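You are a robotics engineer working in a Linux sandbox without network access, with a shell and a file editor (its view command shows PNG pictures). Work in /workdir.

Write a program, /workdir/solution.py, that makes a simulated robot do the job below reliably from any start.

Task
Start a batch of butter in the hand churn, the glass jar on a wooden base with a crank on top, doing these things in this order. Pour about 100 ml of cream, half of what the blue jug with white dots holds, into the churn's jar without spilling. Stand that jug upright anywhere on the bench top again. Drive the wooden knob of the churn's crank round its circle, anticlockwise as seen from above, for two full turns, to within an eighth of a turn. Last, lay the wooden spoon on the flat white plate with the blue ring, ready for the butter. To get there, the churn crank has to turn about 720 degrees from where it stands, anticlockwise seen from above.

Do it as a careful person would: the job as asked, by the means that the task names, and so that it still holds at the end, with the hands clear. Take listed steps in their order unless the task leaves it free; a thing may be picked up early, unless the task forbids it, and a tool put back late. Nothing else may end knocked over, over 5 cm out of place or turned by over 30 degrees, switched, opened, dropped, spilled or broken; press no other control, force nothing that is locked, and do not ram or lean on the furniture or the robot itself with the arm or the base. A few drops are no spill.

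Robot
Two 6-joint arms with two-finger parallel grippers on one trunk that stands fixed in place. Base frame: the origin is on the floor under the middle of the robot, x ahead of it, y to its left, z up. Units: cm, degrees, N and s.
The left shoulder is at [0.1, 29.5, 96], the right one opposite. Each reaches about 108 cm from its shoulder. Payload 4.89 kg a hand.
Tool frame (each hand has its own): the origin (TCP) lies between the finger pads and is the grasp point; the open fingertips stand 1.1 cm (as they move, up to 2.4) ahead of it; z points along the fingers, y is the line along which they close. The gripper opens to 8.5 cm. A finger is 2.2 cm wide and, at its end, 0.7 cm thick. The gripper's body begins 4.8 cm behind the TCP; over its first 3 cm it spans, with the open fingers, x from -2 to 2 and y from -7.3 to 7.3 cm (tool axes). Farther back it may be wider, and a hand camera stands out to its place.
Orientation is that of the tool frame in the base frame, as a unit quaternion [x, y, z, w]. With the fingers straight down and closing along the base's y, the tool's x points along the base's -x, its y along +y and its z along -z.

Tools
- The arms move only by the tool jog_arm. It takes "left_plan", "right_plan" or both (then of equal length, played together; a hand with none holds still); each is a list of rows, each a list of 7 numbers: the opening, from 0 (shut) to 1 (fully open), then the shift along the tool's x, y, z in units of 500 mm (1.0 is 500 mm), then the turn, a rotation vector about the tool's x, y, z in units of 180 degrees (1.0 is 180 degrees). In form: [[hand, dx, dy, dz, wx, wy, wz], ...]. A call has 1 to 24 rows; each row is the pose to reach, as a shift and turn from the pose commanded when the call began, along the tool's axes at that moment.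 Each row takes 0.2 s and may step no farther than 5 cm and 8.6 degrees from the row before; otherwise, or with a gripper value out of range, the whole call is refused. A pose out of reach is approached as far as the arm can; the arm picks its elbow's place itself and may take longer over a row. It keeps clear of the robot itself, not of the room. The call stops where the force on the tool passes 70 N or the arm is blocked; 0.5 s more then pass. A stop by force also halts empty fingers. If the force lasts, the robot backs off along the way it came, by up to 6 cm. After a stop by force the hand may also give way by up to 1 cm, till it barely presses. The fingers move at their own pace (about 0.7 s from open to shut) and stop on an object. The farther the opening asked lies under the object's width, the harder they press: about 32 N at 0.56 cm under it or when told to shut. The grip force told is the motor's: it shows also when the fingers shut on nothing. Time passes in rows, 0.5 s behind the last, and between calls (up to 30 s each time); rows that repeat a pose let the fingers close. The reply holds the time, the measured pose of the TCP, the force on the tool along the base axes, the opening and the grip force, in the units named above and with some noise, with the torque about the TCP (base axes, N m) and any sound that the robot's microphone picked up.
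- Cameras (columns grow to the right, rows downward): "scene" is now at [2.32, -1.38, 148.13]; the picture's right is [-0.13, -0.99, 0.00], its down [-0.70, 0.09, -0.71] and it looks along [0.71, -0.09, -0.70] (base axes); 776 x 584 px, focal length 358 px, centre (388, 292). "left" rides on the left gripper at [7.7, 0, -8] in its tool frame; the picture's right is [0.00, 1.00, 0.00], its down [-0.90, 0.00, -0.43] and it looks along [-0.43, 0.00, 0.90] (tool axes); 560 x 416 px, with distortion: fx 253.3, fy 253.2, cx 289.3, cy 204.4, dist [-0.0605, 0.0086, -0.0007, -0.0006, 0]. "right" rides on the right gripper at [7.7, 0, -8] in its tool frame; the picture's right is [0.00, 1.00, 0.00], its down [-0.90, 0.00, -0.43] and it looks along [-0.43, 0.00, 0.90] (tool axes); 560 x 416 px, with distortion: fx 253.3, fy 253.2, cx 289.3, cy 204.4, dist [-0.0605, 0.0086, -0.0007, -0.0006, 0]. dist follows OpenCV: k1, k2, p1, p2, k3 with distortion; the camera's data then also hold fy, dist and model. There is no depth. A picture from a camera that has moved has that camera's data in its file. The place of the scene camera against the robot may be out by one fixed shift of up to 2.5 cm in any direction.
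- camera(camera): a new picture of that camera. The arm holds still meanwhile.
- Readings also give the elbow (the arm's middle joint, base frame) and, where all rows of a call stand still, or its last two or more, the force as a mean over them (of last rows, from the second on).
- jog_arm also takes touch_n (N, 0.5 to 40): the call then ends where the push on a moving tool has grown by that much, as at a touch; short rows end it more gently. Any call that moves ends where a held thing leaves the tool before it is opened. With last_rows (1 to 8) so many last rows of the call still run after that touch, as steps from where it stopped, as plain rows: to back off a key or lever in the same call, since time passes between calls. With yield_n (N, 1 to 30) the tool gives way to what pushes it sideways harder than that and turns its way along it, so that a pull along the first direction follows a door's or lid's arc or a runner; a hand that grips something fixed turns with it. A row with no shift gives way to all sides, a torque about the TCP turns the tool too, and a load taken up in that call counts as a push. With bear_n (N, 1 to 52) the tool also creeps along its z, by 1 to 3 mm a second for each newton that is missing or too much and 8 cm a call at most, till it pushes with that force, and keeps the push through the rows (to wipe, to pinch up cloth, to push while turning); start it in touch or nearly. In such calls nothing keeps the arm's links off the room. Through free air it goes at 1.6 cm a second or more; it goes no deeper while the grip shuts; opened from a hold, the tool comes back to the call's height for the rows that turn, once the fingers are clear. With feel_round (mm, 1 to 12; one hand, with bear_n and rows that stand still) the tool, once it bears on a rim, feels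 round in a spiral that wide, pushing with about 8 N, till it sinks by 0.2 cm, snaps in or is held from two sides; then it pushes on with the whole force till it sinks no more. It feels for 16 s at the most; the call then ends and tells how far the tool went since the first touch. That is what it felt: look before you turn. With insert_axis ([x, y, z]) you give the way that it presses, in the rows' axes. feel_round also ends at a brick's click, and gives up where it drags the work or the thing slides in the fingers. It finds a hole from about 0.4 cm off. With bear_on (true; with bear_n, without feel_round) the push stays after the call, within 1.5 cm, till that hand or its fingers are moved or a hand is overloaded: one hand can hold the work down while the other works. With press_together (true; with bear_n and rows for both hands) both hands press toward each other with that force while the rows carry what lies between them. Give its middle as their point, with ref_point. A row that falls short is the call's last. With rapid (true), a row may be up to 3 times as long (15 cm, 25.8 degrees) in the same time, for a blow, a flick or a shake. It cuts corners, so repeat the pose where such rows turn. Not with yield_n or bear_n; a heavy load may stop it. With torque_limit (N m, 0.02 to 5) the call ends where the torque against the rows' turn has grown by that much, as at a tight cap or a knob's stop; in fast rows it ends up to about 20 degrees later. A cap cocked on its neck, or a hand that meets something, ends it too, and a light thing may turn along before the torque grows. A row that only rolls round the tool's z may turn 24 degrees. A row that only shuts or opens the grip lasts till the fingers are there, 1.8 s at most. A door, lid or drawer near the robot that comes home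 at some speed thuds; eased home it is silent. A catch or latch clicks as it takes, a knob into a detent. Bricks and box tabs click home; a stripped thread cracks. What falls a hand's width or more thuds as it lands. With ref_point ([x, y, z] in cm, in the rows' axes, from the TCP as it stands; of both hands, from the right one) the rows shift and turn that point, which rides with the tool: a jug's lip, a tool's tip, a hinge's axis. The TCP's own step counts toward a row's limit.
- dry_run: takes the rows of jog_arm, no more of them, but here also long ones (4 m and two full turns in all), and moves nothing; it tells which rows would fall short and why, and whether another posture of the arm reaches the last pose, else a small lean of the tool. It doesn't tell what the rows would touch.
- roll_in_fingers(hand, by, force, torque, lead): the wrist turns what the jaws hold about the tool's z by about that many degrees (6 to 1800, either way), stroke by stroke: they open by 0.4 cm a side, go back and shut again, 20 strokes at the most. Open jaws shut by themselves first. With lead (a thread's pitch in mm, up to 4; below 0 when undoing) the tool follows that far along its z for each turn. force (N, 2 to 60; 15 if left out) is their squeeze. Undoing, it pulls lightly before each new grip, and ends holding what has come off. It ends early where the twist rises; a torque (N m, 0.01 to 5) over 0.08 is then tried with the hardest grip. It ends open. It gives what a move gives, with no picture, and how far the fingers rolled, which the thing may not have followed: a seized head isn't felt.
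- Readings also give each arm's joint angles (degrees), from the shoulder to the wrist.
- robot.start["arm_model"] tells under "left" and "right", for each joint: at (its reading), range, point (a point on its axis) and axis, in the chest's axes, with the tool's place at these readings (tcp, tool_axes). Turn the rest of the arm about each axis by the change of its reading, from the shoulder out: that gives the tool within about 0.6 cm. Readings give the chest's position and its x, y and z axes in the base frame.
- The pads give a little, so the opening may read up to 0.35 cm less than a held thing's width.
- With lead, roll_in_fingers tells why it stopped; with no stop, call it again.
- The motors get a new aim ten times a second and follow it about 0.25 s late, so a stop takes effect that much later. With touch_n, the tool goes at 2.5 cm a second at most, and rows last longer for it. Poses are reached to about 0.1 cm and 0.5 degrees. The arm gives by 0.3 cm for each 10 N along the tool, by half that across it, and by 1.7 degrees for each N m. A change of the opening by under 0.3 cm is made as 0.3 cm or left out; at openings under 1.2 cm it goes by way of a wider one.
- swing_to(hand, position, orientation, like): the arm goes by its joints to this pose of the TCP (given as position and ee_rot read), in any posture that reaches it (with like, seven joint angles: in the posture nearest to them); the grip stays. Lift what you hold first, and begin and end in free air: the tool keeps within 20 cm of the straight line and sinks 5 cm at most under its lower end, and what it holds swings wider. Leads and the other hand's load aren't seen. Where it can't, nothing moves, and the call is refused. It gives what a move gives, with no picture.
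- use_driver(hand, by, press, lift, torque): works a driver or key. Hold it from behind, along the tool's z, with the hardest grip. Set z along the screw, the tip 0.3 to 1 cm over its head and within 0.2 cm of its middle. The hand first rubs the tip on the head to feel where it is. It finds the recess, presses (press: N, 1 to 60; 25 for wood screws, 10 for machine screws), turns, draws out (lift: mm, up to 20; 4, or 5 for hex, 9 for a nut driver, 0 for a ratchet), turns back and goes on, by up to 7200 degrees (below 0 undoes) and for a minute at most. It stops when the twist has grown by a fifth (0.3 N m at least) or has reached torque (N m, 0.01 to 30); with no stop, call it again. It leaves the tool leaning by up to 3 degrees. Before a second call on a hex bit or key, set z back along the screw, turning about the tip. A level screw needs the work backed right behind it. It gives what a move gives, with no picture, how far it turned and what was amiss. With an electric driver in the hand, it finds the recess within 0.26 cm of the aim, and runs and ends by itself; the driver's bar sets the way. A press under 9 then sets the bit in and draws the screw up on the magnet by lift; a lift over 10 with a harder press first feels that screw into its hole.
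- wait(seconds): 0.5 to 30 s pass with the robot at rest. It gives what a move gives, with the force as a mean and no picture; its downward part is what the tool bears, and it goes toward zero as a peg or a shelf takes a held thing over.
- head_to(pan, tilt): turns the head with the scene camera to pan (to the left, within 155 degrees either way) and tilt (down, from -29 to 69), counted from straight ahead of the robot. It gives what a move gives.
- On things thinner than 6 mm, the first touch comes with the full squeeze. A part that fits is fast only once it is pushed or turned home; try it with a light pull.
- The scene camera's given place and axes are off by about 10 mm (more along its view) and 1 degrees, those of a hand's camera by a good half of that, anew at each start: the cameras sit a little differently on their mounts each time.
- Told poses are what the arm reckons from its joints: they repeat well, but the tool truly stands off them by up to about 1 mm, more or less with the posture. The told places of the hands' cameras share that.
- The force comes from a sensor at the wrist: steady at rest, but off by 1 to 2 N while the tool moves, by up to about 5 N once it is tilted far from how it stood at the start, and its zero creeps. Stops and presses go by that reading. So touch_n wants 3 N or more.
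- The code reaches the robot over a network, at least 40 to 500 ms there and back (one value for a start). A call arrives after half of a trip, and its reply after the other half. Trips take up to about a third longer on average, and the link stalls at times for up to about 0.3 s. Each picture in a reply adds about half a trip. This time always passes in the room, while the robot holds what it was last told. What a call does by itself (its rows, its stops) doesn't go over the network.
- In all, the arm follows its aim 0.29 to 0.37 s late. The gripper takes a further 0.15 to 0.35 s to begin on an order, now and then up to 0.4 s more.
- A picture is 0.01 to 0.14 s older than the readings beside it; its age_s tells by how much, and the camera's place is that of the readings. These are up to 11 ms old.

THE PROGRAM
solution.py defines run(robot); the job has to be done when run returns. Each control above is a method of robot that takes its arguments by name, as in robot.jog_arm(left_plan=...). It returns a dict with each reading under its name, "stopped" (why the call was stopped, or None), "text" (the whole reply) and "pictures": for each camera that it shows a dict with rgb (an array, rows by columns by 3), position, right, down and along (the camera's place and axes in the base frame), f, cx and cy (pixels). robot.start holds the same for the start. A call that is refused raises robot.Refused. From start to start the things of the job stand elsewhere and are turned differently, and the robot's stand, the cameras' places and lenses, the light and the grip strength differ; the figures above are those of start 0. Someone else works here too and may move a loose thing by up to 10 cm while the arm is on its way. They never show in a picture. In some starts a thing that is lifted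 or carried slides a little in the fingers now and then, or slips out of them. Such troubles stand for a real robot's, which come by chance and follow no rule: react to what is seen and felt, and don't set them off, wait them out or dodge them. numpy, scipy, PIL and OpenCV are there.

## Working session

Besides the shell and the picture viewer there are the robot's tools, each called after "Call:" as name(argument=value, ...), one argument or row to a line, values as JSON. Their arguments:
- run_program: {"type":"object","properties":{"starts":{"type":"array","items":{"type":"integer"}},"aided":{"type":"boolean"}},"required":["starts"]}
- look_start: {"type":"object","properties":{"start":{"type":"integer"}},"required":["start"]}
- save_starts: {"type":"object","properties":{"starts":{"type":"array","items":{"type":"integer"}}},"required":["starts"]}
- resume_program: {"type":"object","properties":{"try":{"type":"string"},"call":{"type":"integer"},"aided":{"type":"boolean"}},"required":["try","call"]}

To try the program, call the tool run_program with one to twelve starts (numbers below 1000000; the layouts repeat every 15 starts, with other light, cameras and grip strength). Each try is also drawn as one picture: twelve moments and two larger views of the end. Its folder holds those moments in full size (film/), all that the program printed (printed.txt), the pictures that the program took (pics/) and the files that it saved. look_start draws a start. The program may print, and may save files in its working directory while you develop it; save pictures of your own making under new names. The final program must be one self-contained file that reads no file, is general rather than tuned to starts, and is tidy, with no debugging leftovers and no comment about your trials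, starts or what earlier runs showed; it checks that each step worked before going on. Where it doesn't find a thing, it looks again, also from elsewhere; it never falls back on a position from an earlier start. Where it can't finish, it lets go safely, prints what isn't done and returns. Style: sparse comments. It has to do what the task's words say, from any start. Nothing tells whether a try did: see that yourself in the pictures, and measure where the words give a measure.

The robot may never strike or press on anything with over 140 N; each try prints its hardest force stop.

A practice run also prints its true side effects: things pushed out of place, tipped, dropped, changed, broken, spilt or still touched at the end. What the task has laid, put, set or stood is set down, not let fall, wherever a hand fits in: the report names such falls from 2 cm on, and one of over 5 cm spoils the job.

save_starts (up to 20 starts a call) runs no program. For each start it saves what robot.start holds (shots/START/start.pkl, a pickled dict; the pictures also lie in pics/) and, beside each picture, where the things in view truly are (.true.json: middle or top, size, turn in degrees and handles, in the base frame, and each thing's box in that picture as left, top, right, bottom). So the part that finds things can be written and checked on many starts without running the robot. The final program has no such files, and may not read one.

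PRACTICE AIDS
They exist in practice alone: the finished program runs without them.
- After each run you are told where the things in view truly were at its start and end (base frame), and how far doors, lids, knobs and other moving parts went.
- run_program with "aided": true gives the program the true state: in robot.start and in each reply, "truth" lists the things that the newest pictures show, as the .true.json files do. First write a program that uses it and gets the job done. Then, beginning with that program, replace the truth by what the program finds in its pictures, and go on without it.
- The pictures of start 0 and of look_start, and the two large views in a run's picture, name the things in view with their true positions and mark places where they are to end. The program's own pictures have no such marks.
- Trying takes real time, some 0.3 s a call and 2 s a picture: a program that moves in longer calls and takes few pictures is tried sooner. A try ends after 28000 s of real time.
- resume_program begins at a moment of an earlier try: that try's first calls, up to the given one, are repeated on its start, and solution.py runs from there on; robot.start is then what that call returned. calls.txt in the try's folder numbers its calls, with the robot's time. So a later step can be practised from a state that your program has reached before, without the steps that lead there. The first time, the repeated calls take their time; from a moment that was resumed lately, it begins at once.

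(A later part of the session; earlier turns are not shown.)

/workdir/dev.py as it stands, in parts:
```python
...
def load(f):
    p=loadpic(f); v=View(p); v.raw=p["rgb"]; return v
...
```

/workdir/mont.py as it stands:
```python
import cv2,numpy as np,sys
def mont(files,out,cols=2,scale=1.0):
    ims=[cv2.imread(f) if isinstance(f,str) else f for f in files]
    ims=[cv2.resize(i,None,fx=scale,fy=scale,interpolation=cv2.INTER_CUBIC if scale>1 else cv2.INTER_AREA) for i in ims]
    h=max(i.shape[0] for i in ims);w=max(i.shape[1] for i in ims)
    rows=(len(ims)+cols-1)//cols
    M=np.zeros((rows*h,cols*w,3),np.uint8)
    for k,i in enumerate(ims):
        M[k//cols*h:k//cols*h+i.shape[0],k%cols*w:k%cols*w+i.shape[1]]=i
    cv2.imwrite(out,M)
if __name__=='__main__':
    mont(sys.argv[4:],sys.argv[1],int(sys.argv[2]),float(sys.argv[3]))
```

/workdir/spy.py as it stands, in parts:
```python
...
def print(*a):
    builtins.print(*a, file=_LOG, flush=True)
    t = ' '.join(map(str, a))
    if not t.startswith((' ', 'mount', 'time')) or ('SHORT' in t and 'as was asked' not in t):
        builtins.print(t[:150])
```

Call:
run_program(
  starts=[98,99,100,101,102,103,104,105,106,107,108,109],
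)

```text
start 98: the program ran to its end; ended at 191 s after 70 calls; force stops 0; side effects: none; picture: runs/031_start98/film.png
truly, at the start (base frame, cm): coffee bean jug middle [70.4, 39.2, 84.5], turned 144.0 degrees; churn jar middle [88.0, 10.0, 89.3], turned -90.0 degrees; dairy bench top [79.0, -32.0, 80.0], turned -90.0 degrees; churn crank middle [88.0, 6.9, 98.8], turned to 0.0 degrees (shut 0.0, open 360.0); butter spoon middle [62.3, 24.8, 80.4], turned 10.0 degrees; plate middle [61.0, -6.8, 81.2], turned 25.0 degrees; separator cock middle [75.3, 59.6, 112.2], turned to 0.0 degrees (shut 0.0, open 90.0)
truly, at the end (base frame, cm): coffee bean jug middle [70.3, 39.2, 84.5], turned 144.0 degrees; churn jar middle [88.0, 10.0, 89.3], turned -90.0 degrees; dairy bench top [79.0, -32.0, 80.0], turned -90.0 degrees; churn crank middle [87.9, 6.9, 98.8], turned to 718.9 degrees (shut 0.0, open 360.0); butter spoon middle [61.2, -6.3, 82.8], turned 11.0 degrees; plate middle [61.0, -6.8, 81.2], turned 25.0 degrees; separator cock middle [75.3, 59.6, 112.2], turned to 0.0 degrees (shut 0.0, open 90.0)
truly, parts that move: churn crank turns from 0 (shut) to 360 (open) degrees: 0 at the start, 0 to 718.9 on the way, 718.9 at the end; separator cock turns from 0 (shut) to 90 (open) degrees: 0 at the start, 0 to 0 on the way, 0 at the end; separator crank turns from 0 (shut) to 360 (open) degrees: 0 at the start, 0 to 0 on the way, 0 at the end; first dairy drawer slides from 0 (shut) to 374 (open) mm: -0 at the start, -0 to -0 on the way, -0 at the end; second dairy drawer slides from 0 (shut) to 374 (open) mm: -0 at the start, -0 to -0 on the way, -0 at the end; cheese press lever turns from 0 (shut) to 108 (open) degrees: -0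 at the start, -0 to -0 on the way, -0 at the end
101 ml of 197 ml poured
crank turned by 719 degrees
spoon 31.2 cm from the middle of the plate
spoon 0.4 cm from the middle of the plate

start 99: the program ran to its end; ended at 197 s after 73 calls; force stops 0; side effects: none; picture: runs/031_start99/film.png
truly, at the start (base frame, cm): coffee bean jug middle [82.4, 32.9, 84.5], turned -144.0 degrees; churn jar middle [93.0, 10.0, 89.3], turned -90.0 degrees; dairy bench top [84.0, -32.0, 80.0], turned -90.0 degrees; churn crank middle [93.0, 6.9, 98.8], turned to 0.0 degrees (shut 0.0, open 360.0); butter spoon middle [59.9, 19.6, 80.4], turned -84.0 degrees; plate middle [81.9, -29.3, 81.2], turned 103.0 degrees
truly, at the end (base frame, cm): coffee bean jug middle [82.6, 32.6, 84.5], turned -135.0 degrees; churn jar middle [93.0, 10.0, 89.3], turned -90.0 degrees; dairy bench top [84.0, -32.0, 80.0], turned -90.0 degrees; churn crank middle [92.8, 6.9, 98.8], turned to 715.5 degrees (shut 0.0, open 360.0); butter spoon middle [82.4, -29.5, 82.8], turned -84.0 degrees; plate middle [81.9, -29.3, 81.2], turned 103.0 degrees
truly, parts that move: churn crank turns from 0 (shut) to 360 (open) degrees: 0 at the start, 0 to 715.5 on the way, 715.5 at the end; separator crank turns from 0 (shut) to 360 (open) degrees: 0 at the start, 0 to 0 on the way, 0 at the end; separator cock turns from 0 (shut) to 90 (open) degrees: 0 at the start, 0 to 0 on the way, 0 at the end; first dairy drawer slides from 0 (shut) to 374 (open) mm: -0 at the start, -0 to -0 on the way, -0 at the end; second dairy drawer slides from 0 (shut) to 374 (open) mm: -0 at the start, -0 to -0 on the way, -0 at the end; cheese press lever turns from 0 (shut) to 108 (open) degrees: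 -0 at the start, -0 to -0 on the way, -0 at the end; third dairy drawer slides from 0 (shut) to 374 (open) mm: 0 at the start, 0 to 0 on the way, 0 at the end; incubator knob turns from 0 (shut) to 200 (open) degrees: 0 at the start, 0 to 0 on the way, 0 at the end
95 ml of 198 ml poured
crank turned by 715 degrees
spoon 54.0 cm from the middle of the plate
spoon 0.8 cm from the middle of the plate

start 100: the program ran to its end; ended at 225 s after 100 calls; force stops 0; side effects: none; picture: runs/031_start100/film.png
truly, at the start (base frame, cm): coffee bean jug middle [50.8, 38.2, 84.5], turned -130.0 degrees; churn jar middle [83.0, 5.0, 89.3], turned -90.0 degrees; dairy bench top [74.0, -37.0, 80.0], turned -90.0 degrees; churn crank middle [83.0, 1.9, 98.8], turned to 0.0 degrees (shut 0.0, open 360.0); butter spoon middle [57.2, 1.8, 80.4], turned -9.0 degrees; plate middle [62.3, -23.9, 81.2], turned -119.0 degrees
truly, at the end (base frame, cm): coffee bean jug middle [58.1, 32.0, 84.5], turned -159.0 degrees; churn jar middle [83.0, 5.0, 89.3], turned -90.0 degrees; dairy bench top [74.0, -37.0, 80.0], turned -90.0 degrees; churn crank middle [82.9, 1.9, 98.8], turned to 718.5 degrees (shut 0.0, open 360.0); butter spoon middle [62.4, -23.4, 82.8], turned -2.0 degrees; plate middle [62.3, -23.9, 81.2], turned -118.0 degrees; separator cock middle [70.3, 54.6, 112.2], turned to 0.0 degrees (shut 0.0, open 90.0); incubator knob middle [71.7, -67.0, 107.5], turned to 0.0 degrees (shut 0.0, open 200.0)
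truly, parts that move: churn crank turns from 0 (shut) to 360 (open) degrees: 0 at the start, 0 to 718.5 on the way, 718.5 at the end; separator crank turns from 0 (shut) to 360 (open) degrees: 0 at the start, 0 to 0 on the way, 0 at the end; separator cock turns from 0 (shut) to 90 (open) degrees: 0 at the start, 0 to 0 on the way, 0 at the end; first dairy drawer slides from 0 (shut) to 374 (open) mm: -0 at the start, -0 to -0 on the way, -0 at the end; second dairy drawer slides from 0 (shut) to 374 (open) mm: -0 at the start, -0 to -0 on the way, -0 at the end; cheese press lever turns from 0 (shut) to 108 (open) degrees: -0 at the start, -0 to -0 on the way, -0 at the end; incubator knob turns from 0 (shut) to 200 (open) degrees: 0 at the start, 0 to 0 on the way, 0 at the end
the jug slipped out of the fingers
103 ml of 193 ml poured
crank turned by 719 degrees
spoon 25.8 cm from the middle of the plate
the spoon was not reached where it had been seen
spoon 19.9 cm from the middle of the plate
spoon 0.5 cm from the middle of the plate

start 101: the program ran to its end; ended at 511 s after 265 calls; force stops 0; side effects: none; picture: runs/031_start101/film.png
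truly, at the start (base frame, cm): coffee bean jug middle [54.6, 37.2, 84.5], turned 69.0 degrees; churn jar middle [88.0, 15.0, 89.3], turned -90.0 degrees; dairy bench top [79.0, -27.0, 80.0], turned -90.0 degrees; churn crank middle [88.0, 11.9, 98.8], turned to 0.0 degrees (shut 0.0, open 360.0); butter spoon middle [71.5, 21.9, 80.4], turned 79.0 degrees; plate middle [62.9, -15.8, 81.2], turned 126.0 degrees
truly, at the end (base frame, cm): coffee bean jug middle [54.1, 37.7, 84.5], turned 85.0 degrees; churn jar middle [88.0, 15.0, 89.3], turned -90.0 degrees; dairy bench top [79.0, -27.0, 80.0], turned -90.0 degrees; churn crank middle [87.7, 11.9, 98.8], turned to 715.1 degrees (shut 0.0, open 360.0); butter spoon middle [63.5, -15.1, 82.8], turned 79.0 degrees; plate middle [62.9, -15.8, 81.2], turned 126.0 degrees; separator cock middle [75.3, 64.6, 112.2], turned to 0.0 degrees (shut 0.0, open 90.0); incubator knob middle [76.7, -57.0, 107.5], turned to 0.0 degrees (shut 0.0, open 200.0)
truly, parts that move: churn crank turns from 0 (shut) to 360 (open) degrees: 0 at the start, 0 to 715.1 on the way, 715.1 at the end; incubator knob turns from 0 (shut) to 200 (open) degrees: 0 at the start, 0 to 0 on the way, 0 at the end; separator crank turns from 0 (shut) to 360 (open) degrees: 0 at the start, 0 to 0 on the way, 0 at the end; separator cock turns from 0 (shut) to 90 (open) degrees: 0 at the start, 0 to 0 on the way, 0 at the end; first dairy drawer slides from 0 (shut) to 374 (open) mm: -0 at the start, -0 to -0 on the way, -0 at the end; second dairy drawer slides from 0 (shut) to 374 (open) mm: -0 at the start, -0 to -0 on the way, -0 at the end; cheese press lever turns from 0 (shut) to 108 (open) degrees: -0 at the start, -0 to -0 on the way,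 -0 at the end
96 ml of 203 ml poured
crank turned by 176 degrees
crank turned by 369 degrees
crank turned by 377 degrees
crank turned by 715 degrees
spoon 38.2 cm from the middle of the plate
spoon 0.9 cm from the middle of the plate

start 102: the program ran to its end; ended at 193 s after 78 calls; force stops 0; side effects: none; picture: runs/031_start102/film.png
truly, at the start (base frame, cm): coffee bean jug middle [64.1, 4.4, 84.5], turned -169.0 degrees; churn jar middle [83.0, 10.0, 89.3], turned -90.0 degrees; dairy bench top [74.0, -32.0, 80.0], turned -90.0 degrees; churn crank middle [83.0, 6.9, 98.8], turned to 0.0 degrees (shut 0.0, open 360.0); butter spoon middle [70.5, 27.8, 80.4], turned 93.0 degrees; plate middle [68.7, -26.7, 81.2], turned 72.0 degrees; incubator knob middle [71.7, -62.0, 107.5], turned to 0.0 degrees (shut 0.0, open 200.0)
truly, at the end (base frame, cm): coffee bean jug middle [64.1, 4.4, 84.5], turned -169.0 degrees; churn jar middle [83.0, 10.0, 89.3], turned -90.0 degrees; dairy bench top [74.0, -32.0, 80.0], turned -90.0 degrees; churn crank middle [83.0, 6.9, 98.8], turned to 720.3 degrees (shut 0.0, open 360.0); butter spoon middle [68.5, -26.6, 82.8], turned 108.0 degrees; plate middle [68.7, -26.7, 81.2], turned 72.0 degrees; separator cock middle [70.3, 59.6, 112.2], turned to 0.0 degrees (shut 0.0, open 90.0); incubator knob middle [71.7, -62.0, 107.5], turned to 0.0 degrees (shut 0.0, open 200.0)
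truly, parts that move: churn crank turns from 0 (shut) to 360 (open) degrees: 0 at the start, 0 to 720.3 on the way, 720.3 at the end; incubator knob turns from 0 (shut) to 200 (open) degrees: 0 at the start, 0 to 0 on the way, 0 at the end; separator crank turns from 0 (shut) to 360 (open) degrees: 0 at the start, 0 to 0 on the way, 0 at the end; separator cock turns from 0 (shut) to 90 (open) degrees: 0 at the start, 0 to 0 on the way, 0 at the end; second dairy drawer slides from 0 (shut) to 374 (open) mm: -0 at the start, -0 to -0 on the way, -0 at the end; cheese press lever turns from 0 (shut) to 108 (open) degrees: -0 at the start, -0 to -0 on the way, -0 at the end; first dairy drawer slides from 0 (shut) to 374 (open) mm: -0 at the start, -0 to -0 on the way, -0 at the end; third dairy drawer slides from 0 (shut) to 374 (open) mm: 0 at the start, 0 to 0 on the way, 0 at the end
98 ml of 198 ml poured
crank turned by 720 degrees
spoon 54.2 cm from the middle of the plate
spoon 0.1 cm from the middle of the plate

start 103: the program ran to its end; ended at 234 s after 90 calls; force stops 0; side effects: none; picture: runs/031_start103/film.png
truly, at the start (base frame, cm): coffee bean jug middle [78.0, 25.9, 84.5], turned 10.0 degrees; churn jar middle [93.0, 10.0, 89.3], turned -90.0 degrees; dairy bench top [84.0, -32.0, 80.0], turned -90.0 degrees; churn crank middle [93.0, 6.9, 98.8], turned to 0.0 degrees (shut 0.0, open 360.0); butter spoon middle [63.0, 12.3, 80.4], turned 0.0 degrees; plate middle [70.0, -14.0, 81.2], turned -102.0 degrees
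truly, at the end (base frame, cm): coffee bean jug middle [78.1, 25.9, 84.5], turned 10.0 degrees; churn jar middle [93.0, 10.0, 89.3], turned -90.0 degrees; dairy bench top [84.0, -32.0, 80.0], turned -90.0 degrees; churn crank middle [92.9, 6.9, 98.8], turned to 717.4 degrees (shut 0.0, open 360.0); butter spoon middle [70.1, -13.5, 82.8], turned 1.0 degrees; plate middle [70.0, -14.0, 81.2], turned -102.0 degrees
truly, parts that move: churn crank turns from 0 (shut) to 360 (open) degrees: 0 at the start, 0 to 717.4 on the way, 717.4 at the end; separator crank turns from 0 (shut) to 360 (open) degrees: 0 at the start, 0 to 0 on the way, 0 at the end; separator cock turns from 0 (shut) to 90 (open) degrees: 0 at the start, 0 to 0 on the way, 0 at the end; first dairy drawer slides from 0 (shut) to 374 (open) mm: -0 at the start, -0 to -0 on the way, -0 at the end; second dairy drawer slides from 0 (shut) to 374 (open) mm: -0 at the start, -0 to -0 on the way, -0 at the end; cheese press lever turns from 0 (shut) to 108 (open) degrees: -0 at the start, -0 to -0 on the way, -0 at the end
89 ml of 198 ml poured
crank turned by 187 degrees
crank turned by 717 degrees
spoon 26.8 cm from the middle of the plate
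the spoon was not reached where it had been seen
spoon 23.0 cm from the middle of the plate
spoon 0.4 cm from the middle of the plate

start 104: the program ran to its end; ended at 194 s after 71 calls; force stops 0; side effects: none; picture: runs/031_start104/film.png
truly, at the start (base frame, cm): coffee bean jug middle [69.1, 28.4, 84.5], turned -157.0 degrees; churn jar middle [88.0, 5.0, 89.3], turned -90.0 degrees; dairy bench top [79.0, -37.0, 80.0], turned -90.0 degrees; churn crank middle [88.0, 1.9, 98.8], turned to 0.0 degrees (shut 0.0, open 360.0); butter spoon middle [65.0, 9.8, 80.4], turned -7.0 degrees; plate middle [75.4, -24.4, 81.2], turned -84.0 degrees
truly, at the end (base frame, cm): coffee bean jug middle [69.2, 28.3, 84.5], turned -155.0 degrees; churn jar middle [88.0, 5.0, 89.3], turned -90.0 degrees; dairy bench top [79.0, -37.0, 80.0], turned -90.0 degrees; churn crank middle [87.9, 1.9, 98.8], turned to 718.2 degrees (shut 0.0, open 360.0); butter spoon middle [75.2, -24.3, 82.8], turned 69.0 degrees; plate middle [75.4, -24.4, 81.2], turned -85.0 degrees; separator cock middle [75.3, 54.6, 112.2], turned to 0.0 degrees (shut 0.0, open 90.0)
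truly, parts that move: churn crank turns from 0 (shut) to 360 (open) degrees: 0 at the start, 0 to 718.2 on the way, 718.2 at the end; separator crank turns from 0 (shut) to 360 (open) degrees: 0 at the start, 0 to 0 on the way, 0 at the end; separator cock turns from 0 (shut) to 90 (open) degrees: 0 at the start, 0 to 0 on the way, 0 at the end; first dairy drawer slides from 0 (shut) to 374 (open) mm: -0 at the start, -0 to -0 on the way, -0 at the end; second dairy drawer slides from 0 (shut) to 374 (open) mm: -0 at the start, -0 to -0 on the way, -0 at the end; cheese press lever turns from 0 (shut) to 108 (open) degrees: -0 at the start, -0 to -0 on the way, -0 at the end
100 ml of 202 ml poured
crank turned by 718 degrees
spoon 35.4 cm from the middle of the plate
spoon 0.1 cm from the middle of the plate

start 105: the program ran to its end; ended at 218 s after 85 calls; force stops 0; side effects: none; picture: runs/031_start105/film.png
truly, at the start (base frame, cm): coffee bean jug middle [78.8, 29.0, 84.5], turned 155.0 degrees; churn jar middle [93.0, 10.0, 89.3], turned -90.0 degrees; dairy bench top [84.0, -32.0, 80.0], turned -90.0 degrees; churn crank middle [93.0, 6.9, 98.8], turned to 0.0 degrees (shut 0.0, open 360.0); butter spoon middle [63.1, 8.0, 80.4], turned 169.0 degrees; plate middle [75.3, -22.1, 81.2], turned -110.0 degrees
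truly, at the end (base frame, cm): coffee bean jug middle [78.9, 28.9, 84.5], turned 155.0 degrees; churn jar middle [93.0, 10.0, 89.3], turned -90.0 degrees; dairy bench top [84.0, -32.0, 80.0], turned -90.0 degrees; churn crank middle [93.1, 6.9, 98.8], turned to 722.1 degrees (shut 0.0, open 360.0); butter spoon middle [74.9, -22.1, 82.8], turned -162.0 degrees; plate middle [75.3, -22.1, 81.2], turned -109.0 degrees
truly, parts that move: churn crank turns from 0 (shut) to 360 (open) degrees: 0 at the start, 0 to 722.1 on the way, 722.1 at the end; separator crank turns from 0 (shut) to 360 (open) degrees: 0 at the start, 0 to 0 on the way, 0 at the end; separator cock turns from 0 (shut) to 90 (open) degrees: 0 at the start, 0 to 0 on the way, 0 at the end; first dairy drawer slides from 0 (shut) to 374 (open) mm: -0 at the start, -0 to -0 on the way, -0 at the end; second dairy drawer slides from 0 (shut) to 374 (open) mm: -0 at the start, -0 to -0 on the way, -0 at the end; cheese press lever turns from 0 (shut) to 108 (open) degrees: -0 at the start, -0 to -0 on the way, -0 at the end; third dairy drawer slides from 0 (shut) to 374 (open) mm: 0 at the start, 0 to 0 on the way, 0 at the end; incubator knob turns from 0 (shut) to 200 (open) degrees: 0 at the start, 0 to 0 on the way, 0 at the end
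93 ml of 198 ml poured
crank turned by 722 degrees
spoon 32.0 cm from the middle of the plate
the spoon did not come up with the fingers
spoon 28.0 cm from the middle of the plate
spoon 0.2 cm from the middle of the plate

start 106: the program ran to its end; ended at 207 s after 81 calls; force stops 0; side effects: none; picture: runs/031_start106/film.png
truly, at the start (base frame, cm): coffee bean jug middle [68.3, 32.5, 84.5], turned 71.0 degrees; churn jar middle [83.0, 10.0, 89.3], turned -90.0 degrees; dairy bench top [74.0, -32.0, 80.0], turned -90.0 degrees; churn crank middle [83.0, 6.9, 98.8], turned to 0.0 degrees (shut 0.0, open 360.0); butter spoon middle [58.2, 9.5, 80.4], turned 136.0 degrees; plate middle [71.6, -16.5, 81.2], turned -174.0 degrees
truly, at the end (base frame, cm): coffee bean jug middle [68.3, 32.4, 84.5], turned 68.0 degrees; churn jar middle [83.0, 10.0, 89.3], turned -90.0 degrees; dairy bench top [74.0, -32.0, 80.0], turned -90.0 degrees; churn crank middle [82.8, 6.9, 98.8], turned to 717.0 degrees (shut 0.0, open 360.0); butter spoon middle [71.3, -16.3, 82.8], turned -172.0 degrees; plate middle [71.6, -16.5, 81.2], turned -174.0 degrees; separator cock middle [70.3, 59.6, 112.2], turned to 0.0 degrees (shut 0.0, open 90.0)
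truly, parts that move: churn crank turns from 0 (shut) to 360 (open) degrees: 0 at the start, 0 to 717 on the way, 717 at the end; incubator knob turns from 0 (shut) to 200 (open) degrees: 0 at the start, 0 to 0 on the way, 0 at the end; separator crank turns from 0 (shut) to 360 (open) degrees: 0 at the start, 0 to 0 on the way, 0 at the end; separator cock turns from 0 (shut) to 90 (open) degrees: 0 at the start, 0 to 0 on the way, 0 at the end; first dairy drawer slides from 0 (shut) to 374 (open) mm: -0 at the start, -0 to -0 on the way, -0 at the end; second dairy drawer slides from 0 (shut) to 374 (open) mm: -0 at the start, -0 to -0 on the way, -0 at the end; cheese press lever turns from 0 (shut) to 108 (open) degrees: -0 at the start, -0 to -0 on the way, -0 at the end
100 ml of 200 ml poured
crank turned by 717 degrees
spoon 28.8 cm from the middle of the plate
the spoon was not reached where it had been seen
spoon 34.4 cm from the middle of the plate
spoon 0.3 cm from the middle of the plate

start 107: the program ran to its end; ended at 209 s after 86 calls; force stops 0; side effects: none; picture: runs/031_start107/film.png
truly, at the start (base frame, cm): coffee bean jug middle [57.9, 25.7, 84.5], turned 86.0 degrees; churn jar middle [93.0, 10.0, 89.3], turned -90.0 degrees; dairy bench top [84.0, -32.0, 80.0], turned -90.0 degrees; churn crank middle [93.0, 6.9, 98.8], turned to 0.0 degrees (shut 0.0, open 360.0); butter spoon middle [61.9, 8.3, 80.4], turned 39.0 degrees; plate middle [79.0, -24.8, 81.2], turned 154.0 degrees
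truly, at the end (base frame, cm): coffee bean jug middle [57.8, 25.7, 84.5], turned 89.0 degrees; churn jar middle [93.0, 10.0, 89.3], turned -90.0 degrees; dairy bench top [84.0, -32.0, 80.0], turned -90.0 degrees; churn crank middle [92.9, 6.9, 98.8], turned to 718.1 degrees (shut 0.0, open 360.0); butter spoon middle [78.7, -24.9, 82.8], turned 38.0 degrees; plate middle [79.0, -24.8, 81.2], turned 155.0 degrees
truly, parts that move: churn crank turns from 0 (shut) to 360 (open) degrees: 0 at the start, 0 to 718.1 on the way, 718.1 at the end; separator crank turns from 0 (shut) to 360 (open) degrees: 0 at the start, 0 to 0 on the way, 0 at the end; separator cock turns from 0 (shut) to 90 (open) degrees: 0 at the start, 0 to 0 on the way, 0 at the end; second dairy drawer slides from 0 (shut) to 374 (open) mm: -0 at the start, -0 to -0 on the way, -0 at the end; first dairy drawer slides from 0 (shut) to 374 (open) mm: -0 at the start, -0 to -0 on the way, -0 at the end; cheese press lever turns from 0 (shut) to 108 (open) degrees: -0 at the start, -0 to -0 on the way, -0 at the end; third dairy drawer slides from 0 (shut) to 374 (open) mm: 0 at the start, 0 to 0 on the way, 0 at the end
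97 ml of 202 ml poured
crank turned by 718 degrees
spoon 37.4 cm from the middle of the plate
the spoon did not come up with the fingers
the spoon slipped out of the fingers
spoon 36.7 cm from the middle of the plate
spoon 0.1 cm from the middle of the plate

start 108: the program ran to its end; ended at 183 s after 71 calls; force stops 0; side effects: none; picture: runs/031_start108/film.png
truly, at the start (base frame, cm): coffee bean jug middle [81.3, 33.0, 84.5], turned -141.0 degrees; churn jar middle [88.0, 15.0, 89.3], turned -90.0 degrees; dairy bench top [79.0, -27.0, 80.0], turned -90.0 degrees; churn crank middle [88.0, 11.9, 98.8], turned to 0.0 degrees (shut 0.0, open 360.0); butter spoon middle [60.5, 13.4, 80.4], turned 171.0 degrees; plate middle [65.0, -24.8, 81.2], turned -122.0 degrees
truly, at the end (base frame, cm): coffee bean jug middle [81.3, 33.0, 84.5], turned -141.0 degrees; churn jar middle [88.0, 15.0, 89.3], turned -90.0 degrees; dairy bench top [79.0, -27.0, 80.0], turned -90.0 degrees; churn crank middle [88.0, 11.9, 98.8], turned to 720.6 degrees (shut 0.0, open 360.0); butter spoon middle [64.5, -25.0, 82.8], turned 170.0 degrees; plate middle [65.0, -24.8, 81.2], turned -122.0 degrees; incubator knob middle [76.7, -57.0, 107.5], turned to 0.0 degrees (shut 0.0, open 200.0)
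truly, parts that move: churn crank turns from 0 (shut) to 360 (open) degrees: 0 at the start, 0 to 720.6 on the way, 720.6 at the end; incubator knob turns from 0 (shut) to 200 (open) degrees: 0 at the start, 0 to 0 on the way, 0 at the end; separator crank turns from 0 (shut) to 360 (open) degrees: 0 at the start, 0 to 0 on the way, 0 at the end; first dairy drawer slides from 0 (shut) to 374 (open) mm: -0 at the start, -0 to -0 on the way, -0 at the end; second dairy drawer slides from 0 (shut) to 374 (open) mm: -0 at the start, -0 to -0 on the way, -0 at the end; cheese press lever turns from 0 (shut) to 108 (open) degrees: -0 at the start, -0 to -0 on the way, -0 at the end; third dairy drawer slides from 0 (shut) to 374 (open) mm: 0 at the start, 0 to 0 on the way, 0 at the end
99 ml of 200 ml poured
crank turned by 721 degrees
spoon 38.6 cm from the middle of the plate
spoon 0.5 cm from the middle of the plate

start 109: the program ran to its end; ended at 253 s after 100 calls; force stops 0; side effects: none; picture: runs/031_start109/film.png
truly, at the start (base frame, cm): coffee bean jug middle [53.6, 42.5, 84.5], turned 85.0 degrees; churn jar middle [88.0, 15.0, 89.3], turned -90.0 degrees; dairy bench top [79.0, -27.0, 80.0], turned -90.0 degrees; churn crank middle [88.0, 11.9, 98.8], turned to 0.0 degrees (shut 0.0, open 360.0); butter spoon middle [69.7, 36.5, 80.4], turned -123.0 degrees; plate middle [80.8, -7.6, 81.2], turned 64.0 degrees
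truly, at the end (base frame, cm): coffee bean jug middle [53.6, 42.6, 84.5], turned 85.0 degrees; churn jar middle [88.0, 15.0, 89.3], turned -90.0 degrees; dairy bench top [79.0, -27.0, 80.0], turned -90.0 degrees; churn crank middle [87.9, 11.9, 98.8], turned to 717.9 degrees (shut 0.0, open 360.0); butter spoon middle [80.7, -6.4, 82.8], turned 168.0 degrees; plate middle [80.8, -7.6, 81.2], turned 64.0 degrees; separator cock middle [75.3, 64.6, 112.2], turned to 0.0 degrees (shut 0.0, open 90.0); incubator knob middle [76.7, -57.0, 107.5], turned to 0.0 degrees (shut 0.0, open 200.0)
truly, parts that move: churn crank turns from 0 (shut) to 360 (open) degrees: 0 at the start, 0 to 717.9 on the way, 717.9 at the end; incubator knob turns from 0 (shut) to 200 (open) degrees: 0 at the start, 0 to 0 on the way, 0 at the end; separator crank turns from 0 (shut) to 360 (open) degrees: 0 at the start, 0 to 0 on the way, 0 at the end; separator cock turns from 0 (shut) to 90 (open) degrees: 0 at the start, 0 to 0 on the way, 0 at the end; first dairy drawer slides from 0 (shut) to 374 (open) mm: -0 at the start, -0 to -0 on the way, -0 at the end; second dairy drawer slides from 0 (shut) to 374 (open) mm: -0 at the start, -0 to -0 on the way, -0 at the end; cheese press lever turns from 0 (shut) to 108 (open) degrees: -0 at the start, -0 to -0 on the way, -0 at the end
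100 ml of 200 ml poured
crank turned by 718 degrees
spoon 45.0 cm from the middle of the plate
the spoon did not come up with the fingers
the spoon slipped out of the fingers
spoon 44.9 cm from the middle of the plate
the spoon slipped out of the fingers
spoon 4.7 cm from the middle of the plate
spoon 1.2 cm from the middle of the plate
```

View /workdir/runs/031_start101/film.png

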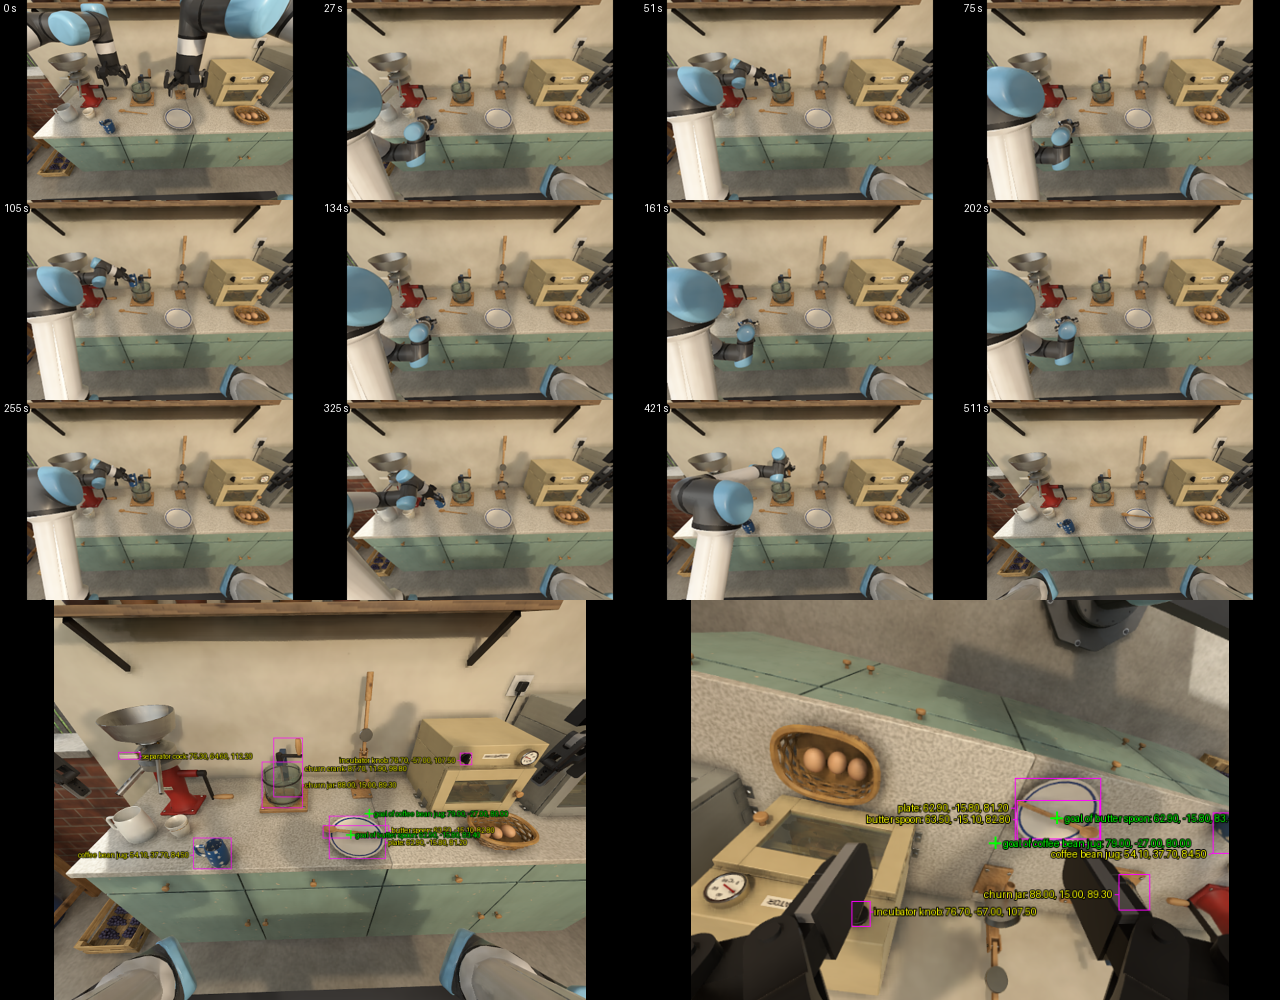

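View /workdir/runs/031_start100/film.png

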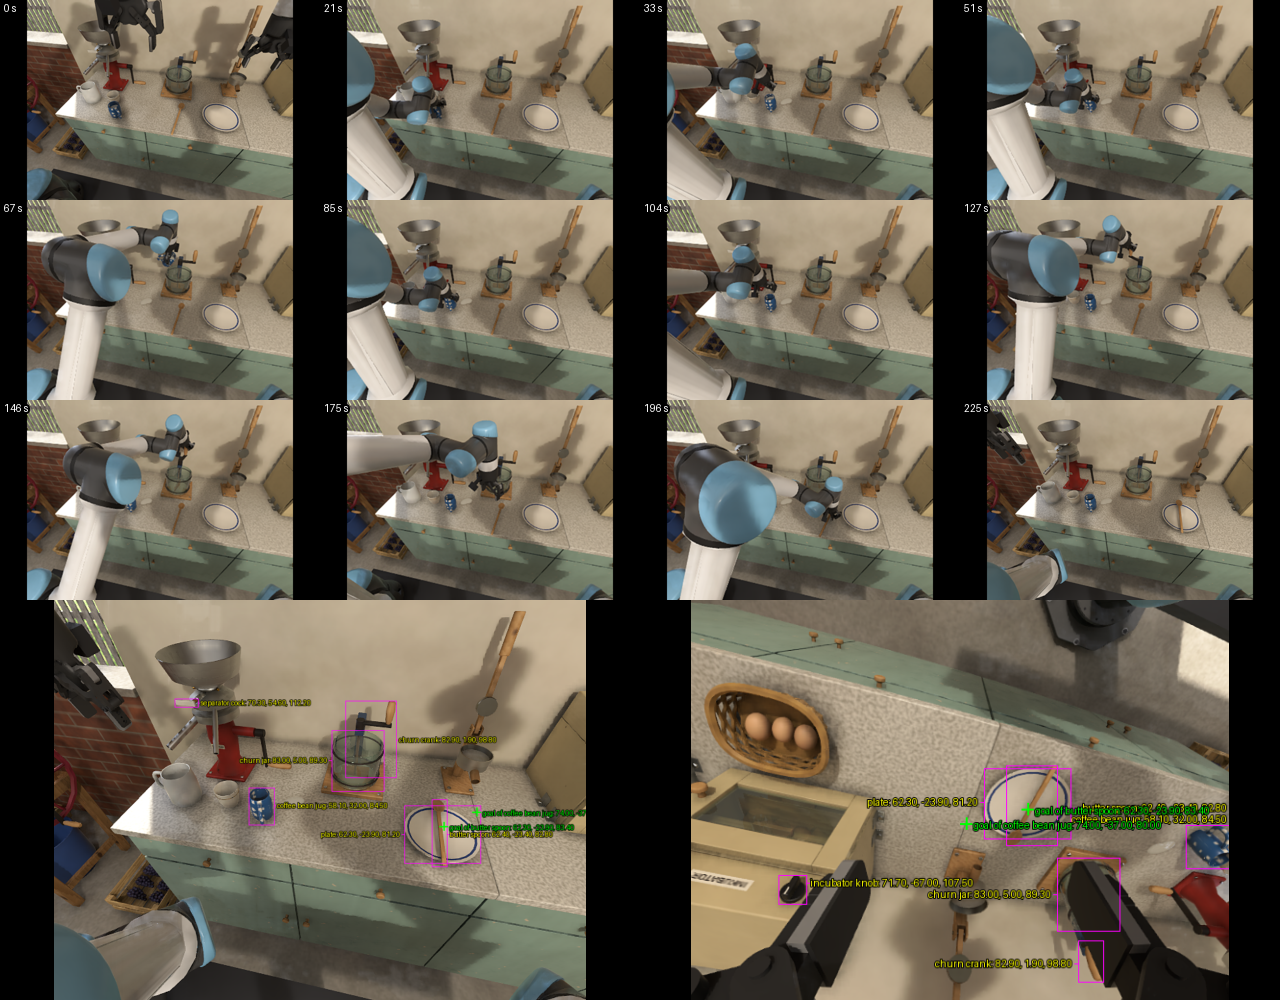

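```bash
cd /workdir && awk '{printf "%s:%s%s ", $1, substr($4,1,1), ($4=="wait"||$4=="head_to")?"("$2")":""}' runs/031_start101/calls.txt | fold -w 200; echo; ls runs/031_start101/pics/*.png | wc -l; python - <<'E'
import glob,json,numpy as np
for f in sorted(glob.glob('/workdir/runs/031_start101/pics/*.json')):
    p=json.load(open(f)); print(f.split('/')[-1][:-5],np.round(p['position']).astype(int).tolist(),end='; ')
E
```

```text
1:j 2:j 3:c 4:j 5:c 6:j 7:c 8:j 9:c 10:j 11:c 12:j 13:c 14:j 15:j 16:c 17:j 18:c 19:j 20:c 21:j 22:j 23:c 24:j 25:c 26:j 27:c 28:j 29:j 30:c 31:j 32:c 33:j 34:c 35:j 36:c 37:j 38:j 39:c 40:j 41:j 42:c
 43:j 44:j 45:j 46:c 47:j 48:c 49:j 50:c 51:j 52:c 53:j 54:c 55:j 56:j 57:c 58:j 59:c 60:j 61:c 62:j 63:c 64:j 65:j 66:c 67:j 68:c 69:j 70:c 71:j 72:j 73:c 74:c 75:j 76:j 77:c 78:j 79:c 80:j 81:j 82:c
 83:j 84:j 85:j 86:c 87:j 88:c 89:j 90:c 91:j 92:c 93:j 94:c 95:j 96:j 97:c 98:j 99:j 100:c 101:j 102:c 103:j 104:c 105:j 106:j 107:c 108:j 109:c 110:j 111:c 112:j 113:j 114:c 115:c 116:j 117:j 118:c 
119:j 120:c 121:j 122:j 123:c 124:j 125:j 126:j 127:c 128:j 129:c 130:j 131:c 132:j 133:c 134:j 135:c 136:j 137:j 138:c 139:j 140:j 141:c 142:j 143:c 144:j 145:c 146:j 147:j 148:c 149:j 150:c 151:j 15
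2:c 153:j 154:j 155:c 156:c 157:j 158:j 159:c 160:j 161:c 162:j 163:j 164:c 165:j 166:j 167:j 168:c 169:j 170:c 171:j 172:c 173:j 174:c 175:j 176:c 177:j 178:j 179:c 180:j 181:j 182:c 183:j 184:c 185:
j 186:j 187:c 188:j 189:j 190:c 191:j 192:j 193:c 194:j 195:j 196:w(349.8) 197:j 198:c 199:j 200:c 201:j 202:c 203:j 204:j 205:j 206:j 207:j 208:j 209:j 210:j 211:c 212:j 213:c 214:j 215:j 216:j 217:j
 218:j 219:j 220:j 221:j 222:c 223:j 224:c 225:j 226:j 227:j 228:j 229:j 230:j 231:j 232:c 233:j 234:c 235:j 236:j 237:j 238:j 239:j 240:j 241:j 242:j 243:j 244:c 245:j 246:c 247:j 248:c 249:j 250:c 2
51:j 252:j 253:j 254:j 255:j 256:j 257:c 258:j 259:j 260:j 261:j 262:j 263:c 264:j 265:j 
98
000_left [45, 20, 128]; 000_right [30, -10, 131]; 000_scene [3, 0, 149]; 004_left [63, 24, 119]; 006_left [44, 37, 109]; 009_left [38, 29, 96]; 011_left [41, 30, 90]; 014_left [43, 31, 85]; 016_left [43, 31, 85]; 020_left [43, 31, 89]; 023_left [80, 31, 103]; 025_left [81, 31, 109]; 029_left [81, 31, 103]; 032_left [81, 31, 103]; 034_left [81, 31, 108]; 038_left [81, 31, 103]; 041_left [81, 31, 103]; 043_left [81, 31, 108]; 046_left [81, 31, 103]; 050_left [43, 31, 88]; 053_left [43, 31, 85]; 059_left [44, 36, 108]; 061_left [39, 30, 96]; 064_left [41, 30, 90]; 066_left [43, 31, 85]; 069_left [43, 31, 85]; 072_left [43, 31, 89]; 075_left [81, 31, 103]; 077_left [81, 31, 103]; 080_left [81, 31, 108]; 083_left [81, 31, 103]; 086_left [81, 31, 103]; 088_left [81, 31, 108]; 092_left [81, 31, 103]; 093_left [81, 31, 103]; 097_left [43, 31, 88]; 099_left [43, 31, 88]; 102_left [43, 31, 85]; 107_left [44, 37, 108]; 110_left [40, 27, 96]; 112_left [42, 28, 91]; 114_left [44, 29, 85]; 117_left [44, 29, 85]; 120_left [44, 29, 88]; 124_left [81, 31, 103]; 126_left [81, 31, 103]; 129_left [81, 31, 108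]; 132_left [81, 31, 103]; 134_left [81, 31, 103]; 137_left [81, 31, 108]; 140_left [81, 31, 103]; 141_left [81, 31, 103]; 145_left [44, 29, 88]; 147_left [44, 29, 88]; 150_left [44, 29, 85]; 155_left [44, 36, 108]; 157_left [40, 27, 96]; 159_left [42, 28, 90]; 161_left [44, 30, 85]; 164_left [44, 30, 85]; 167_left [44, 29, 88]; 171_left [81, 31, 103]; 173_left [81, 31, 103]; 175_left [81, 31, 108]; 178_left [81, 31, 103]; 181_left [81, 31, 103]; 183_left [81, 31, 108]; 186_left [81, 31, 103]; 187_left [81, 31, 103]; 191_left [44, 29, 88]; 193_left [44, 29, 88]; 196_left [44, 29, 85]; 200_left [45, 36, 108]; 203_left [42, 28, 100]; 205_left [43, 29, 95]; 207_left [44, 30, 89]; 209_left [44, 30, 89]; 212_left [44, 30, 92]; 216_left [82, 31, 107]; 218_left [82, 29, 113]; 221_left [82, 31, 107]; 225_left [44, 30, 92]; 228_left [44, 30, 89]; 234_left [44, 37, 108]; 236_left [62, 24, 117]; 238_left [70, 13, 117]; 248_left [62, 24, 117]; 250_left [71, 34, 117]; 260_left [62, 24, 117]; 262_left [70, 10, 117]; 271_left [62, 24, 117]; 273_left [72, 10, 117]; 284_left [62, 24, 117]; 287_left [56, 27, 112]; 289_left [74, 32, 101]; 291_left [74, 32, 93]; 298_left [65, -5, 93]; 305_left [51, -4, 112]; 
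```

```bash
cd /workdir && cmp solution.py v/final_d.py && echo "solution = final_d"; cat rep.py | head -40; python - <<'E'
from mont import mont
fs=[f'runs/031_start101/pics/{n:03d}_left.png' for n in (16,20,23,25,29,34,209,216,218)]
mont(fs,'/tmp/m.png',3,0.9)
E
```

```text
solution = final_d
import pickle,numpy as np
np.set_printoptions(precision=2,suppress=True,linewidth=170)
res=pickle.load(open('res.pkl','rb'))
for n in ('churn','jug','plate','spoon'):
    for c in ('scene','left','right'):
        A=np.array([[r[0],*r[3:]] for r in res if r[1]==c and r[2]==n]); e=np.hypot(A[:,3],A[:,4]); g=(e<(6 if c=='scene' else 2))
        print(n,c,g.sum(),'score',np.percentile(A[g,1],[0,10,50]),'share',np.percentile(A[g,2],[0,10,50]),'mean',A[g,3:].mean(0),'sd',A[g,3:].std(0),'max',np.abs(A[g,3:]).max(0))
        if (~g).any(): print('    bad:',' '.join(f'{int(a[0])}:{a[1]:.2f}/{a[2]:.2f}' for a in A[~g][np.argsort(-A[~g,1]*A[~g,2])][:8]))
```

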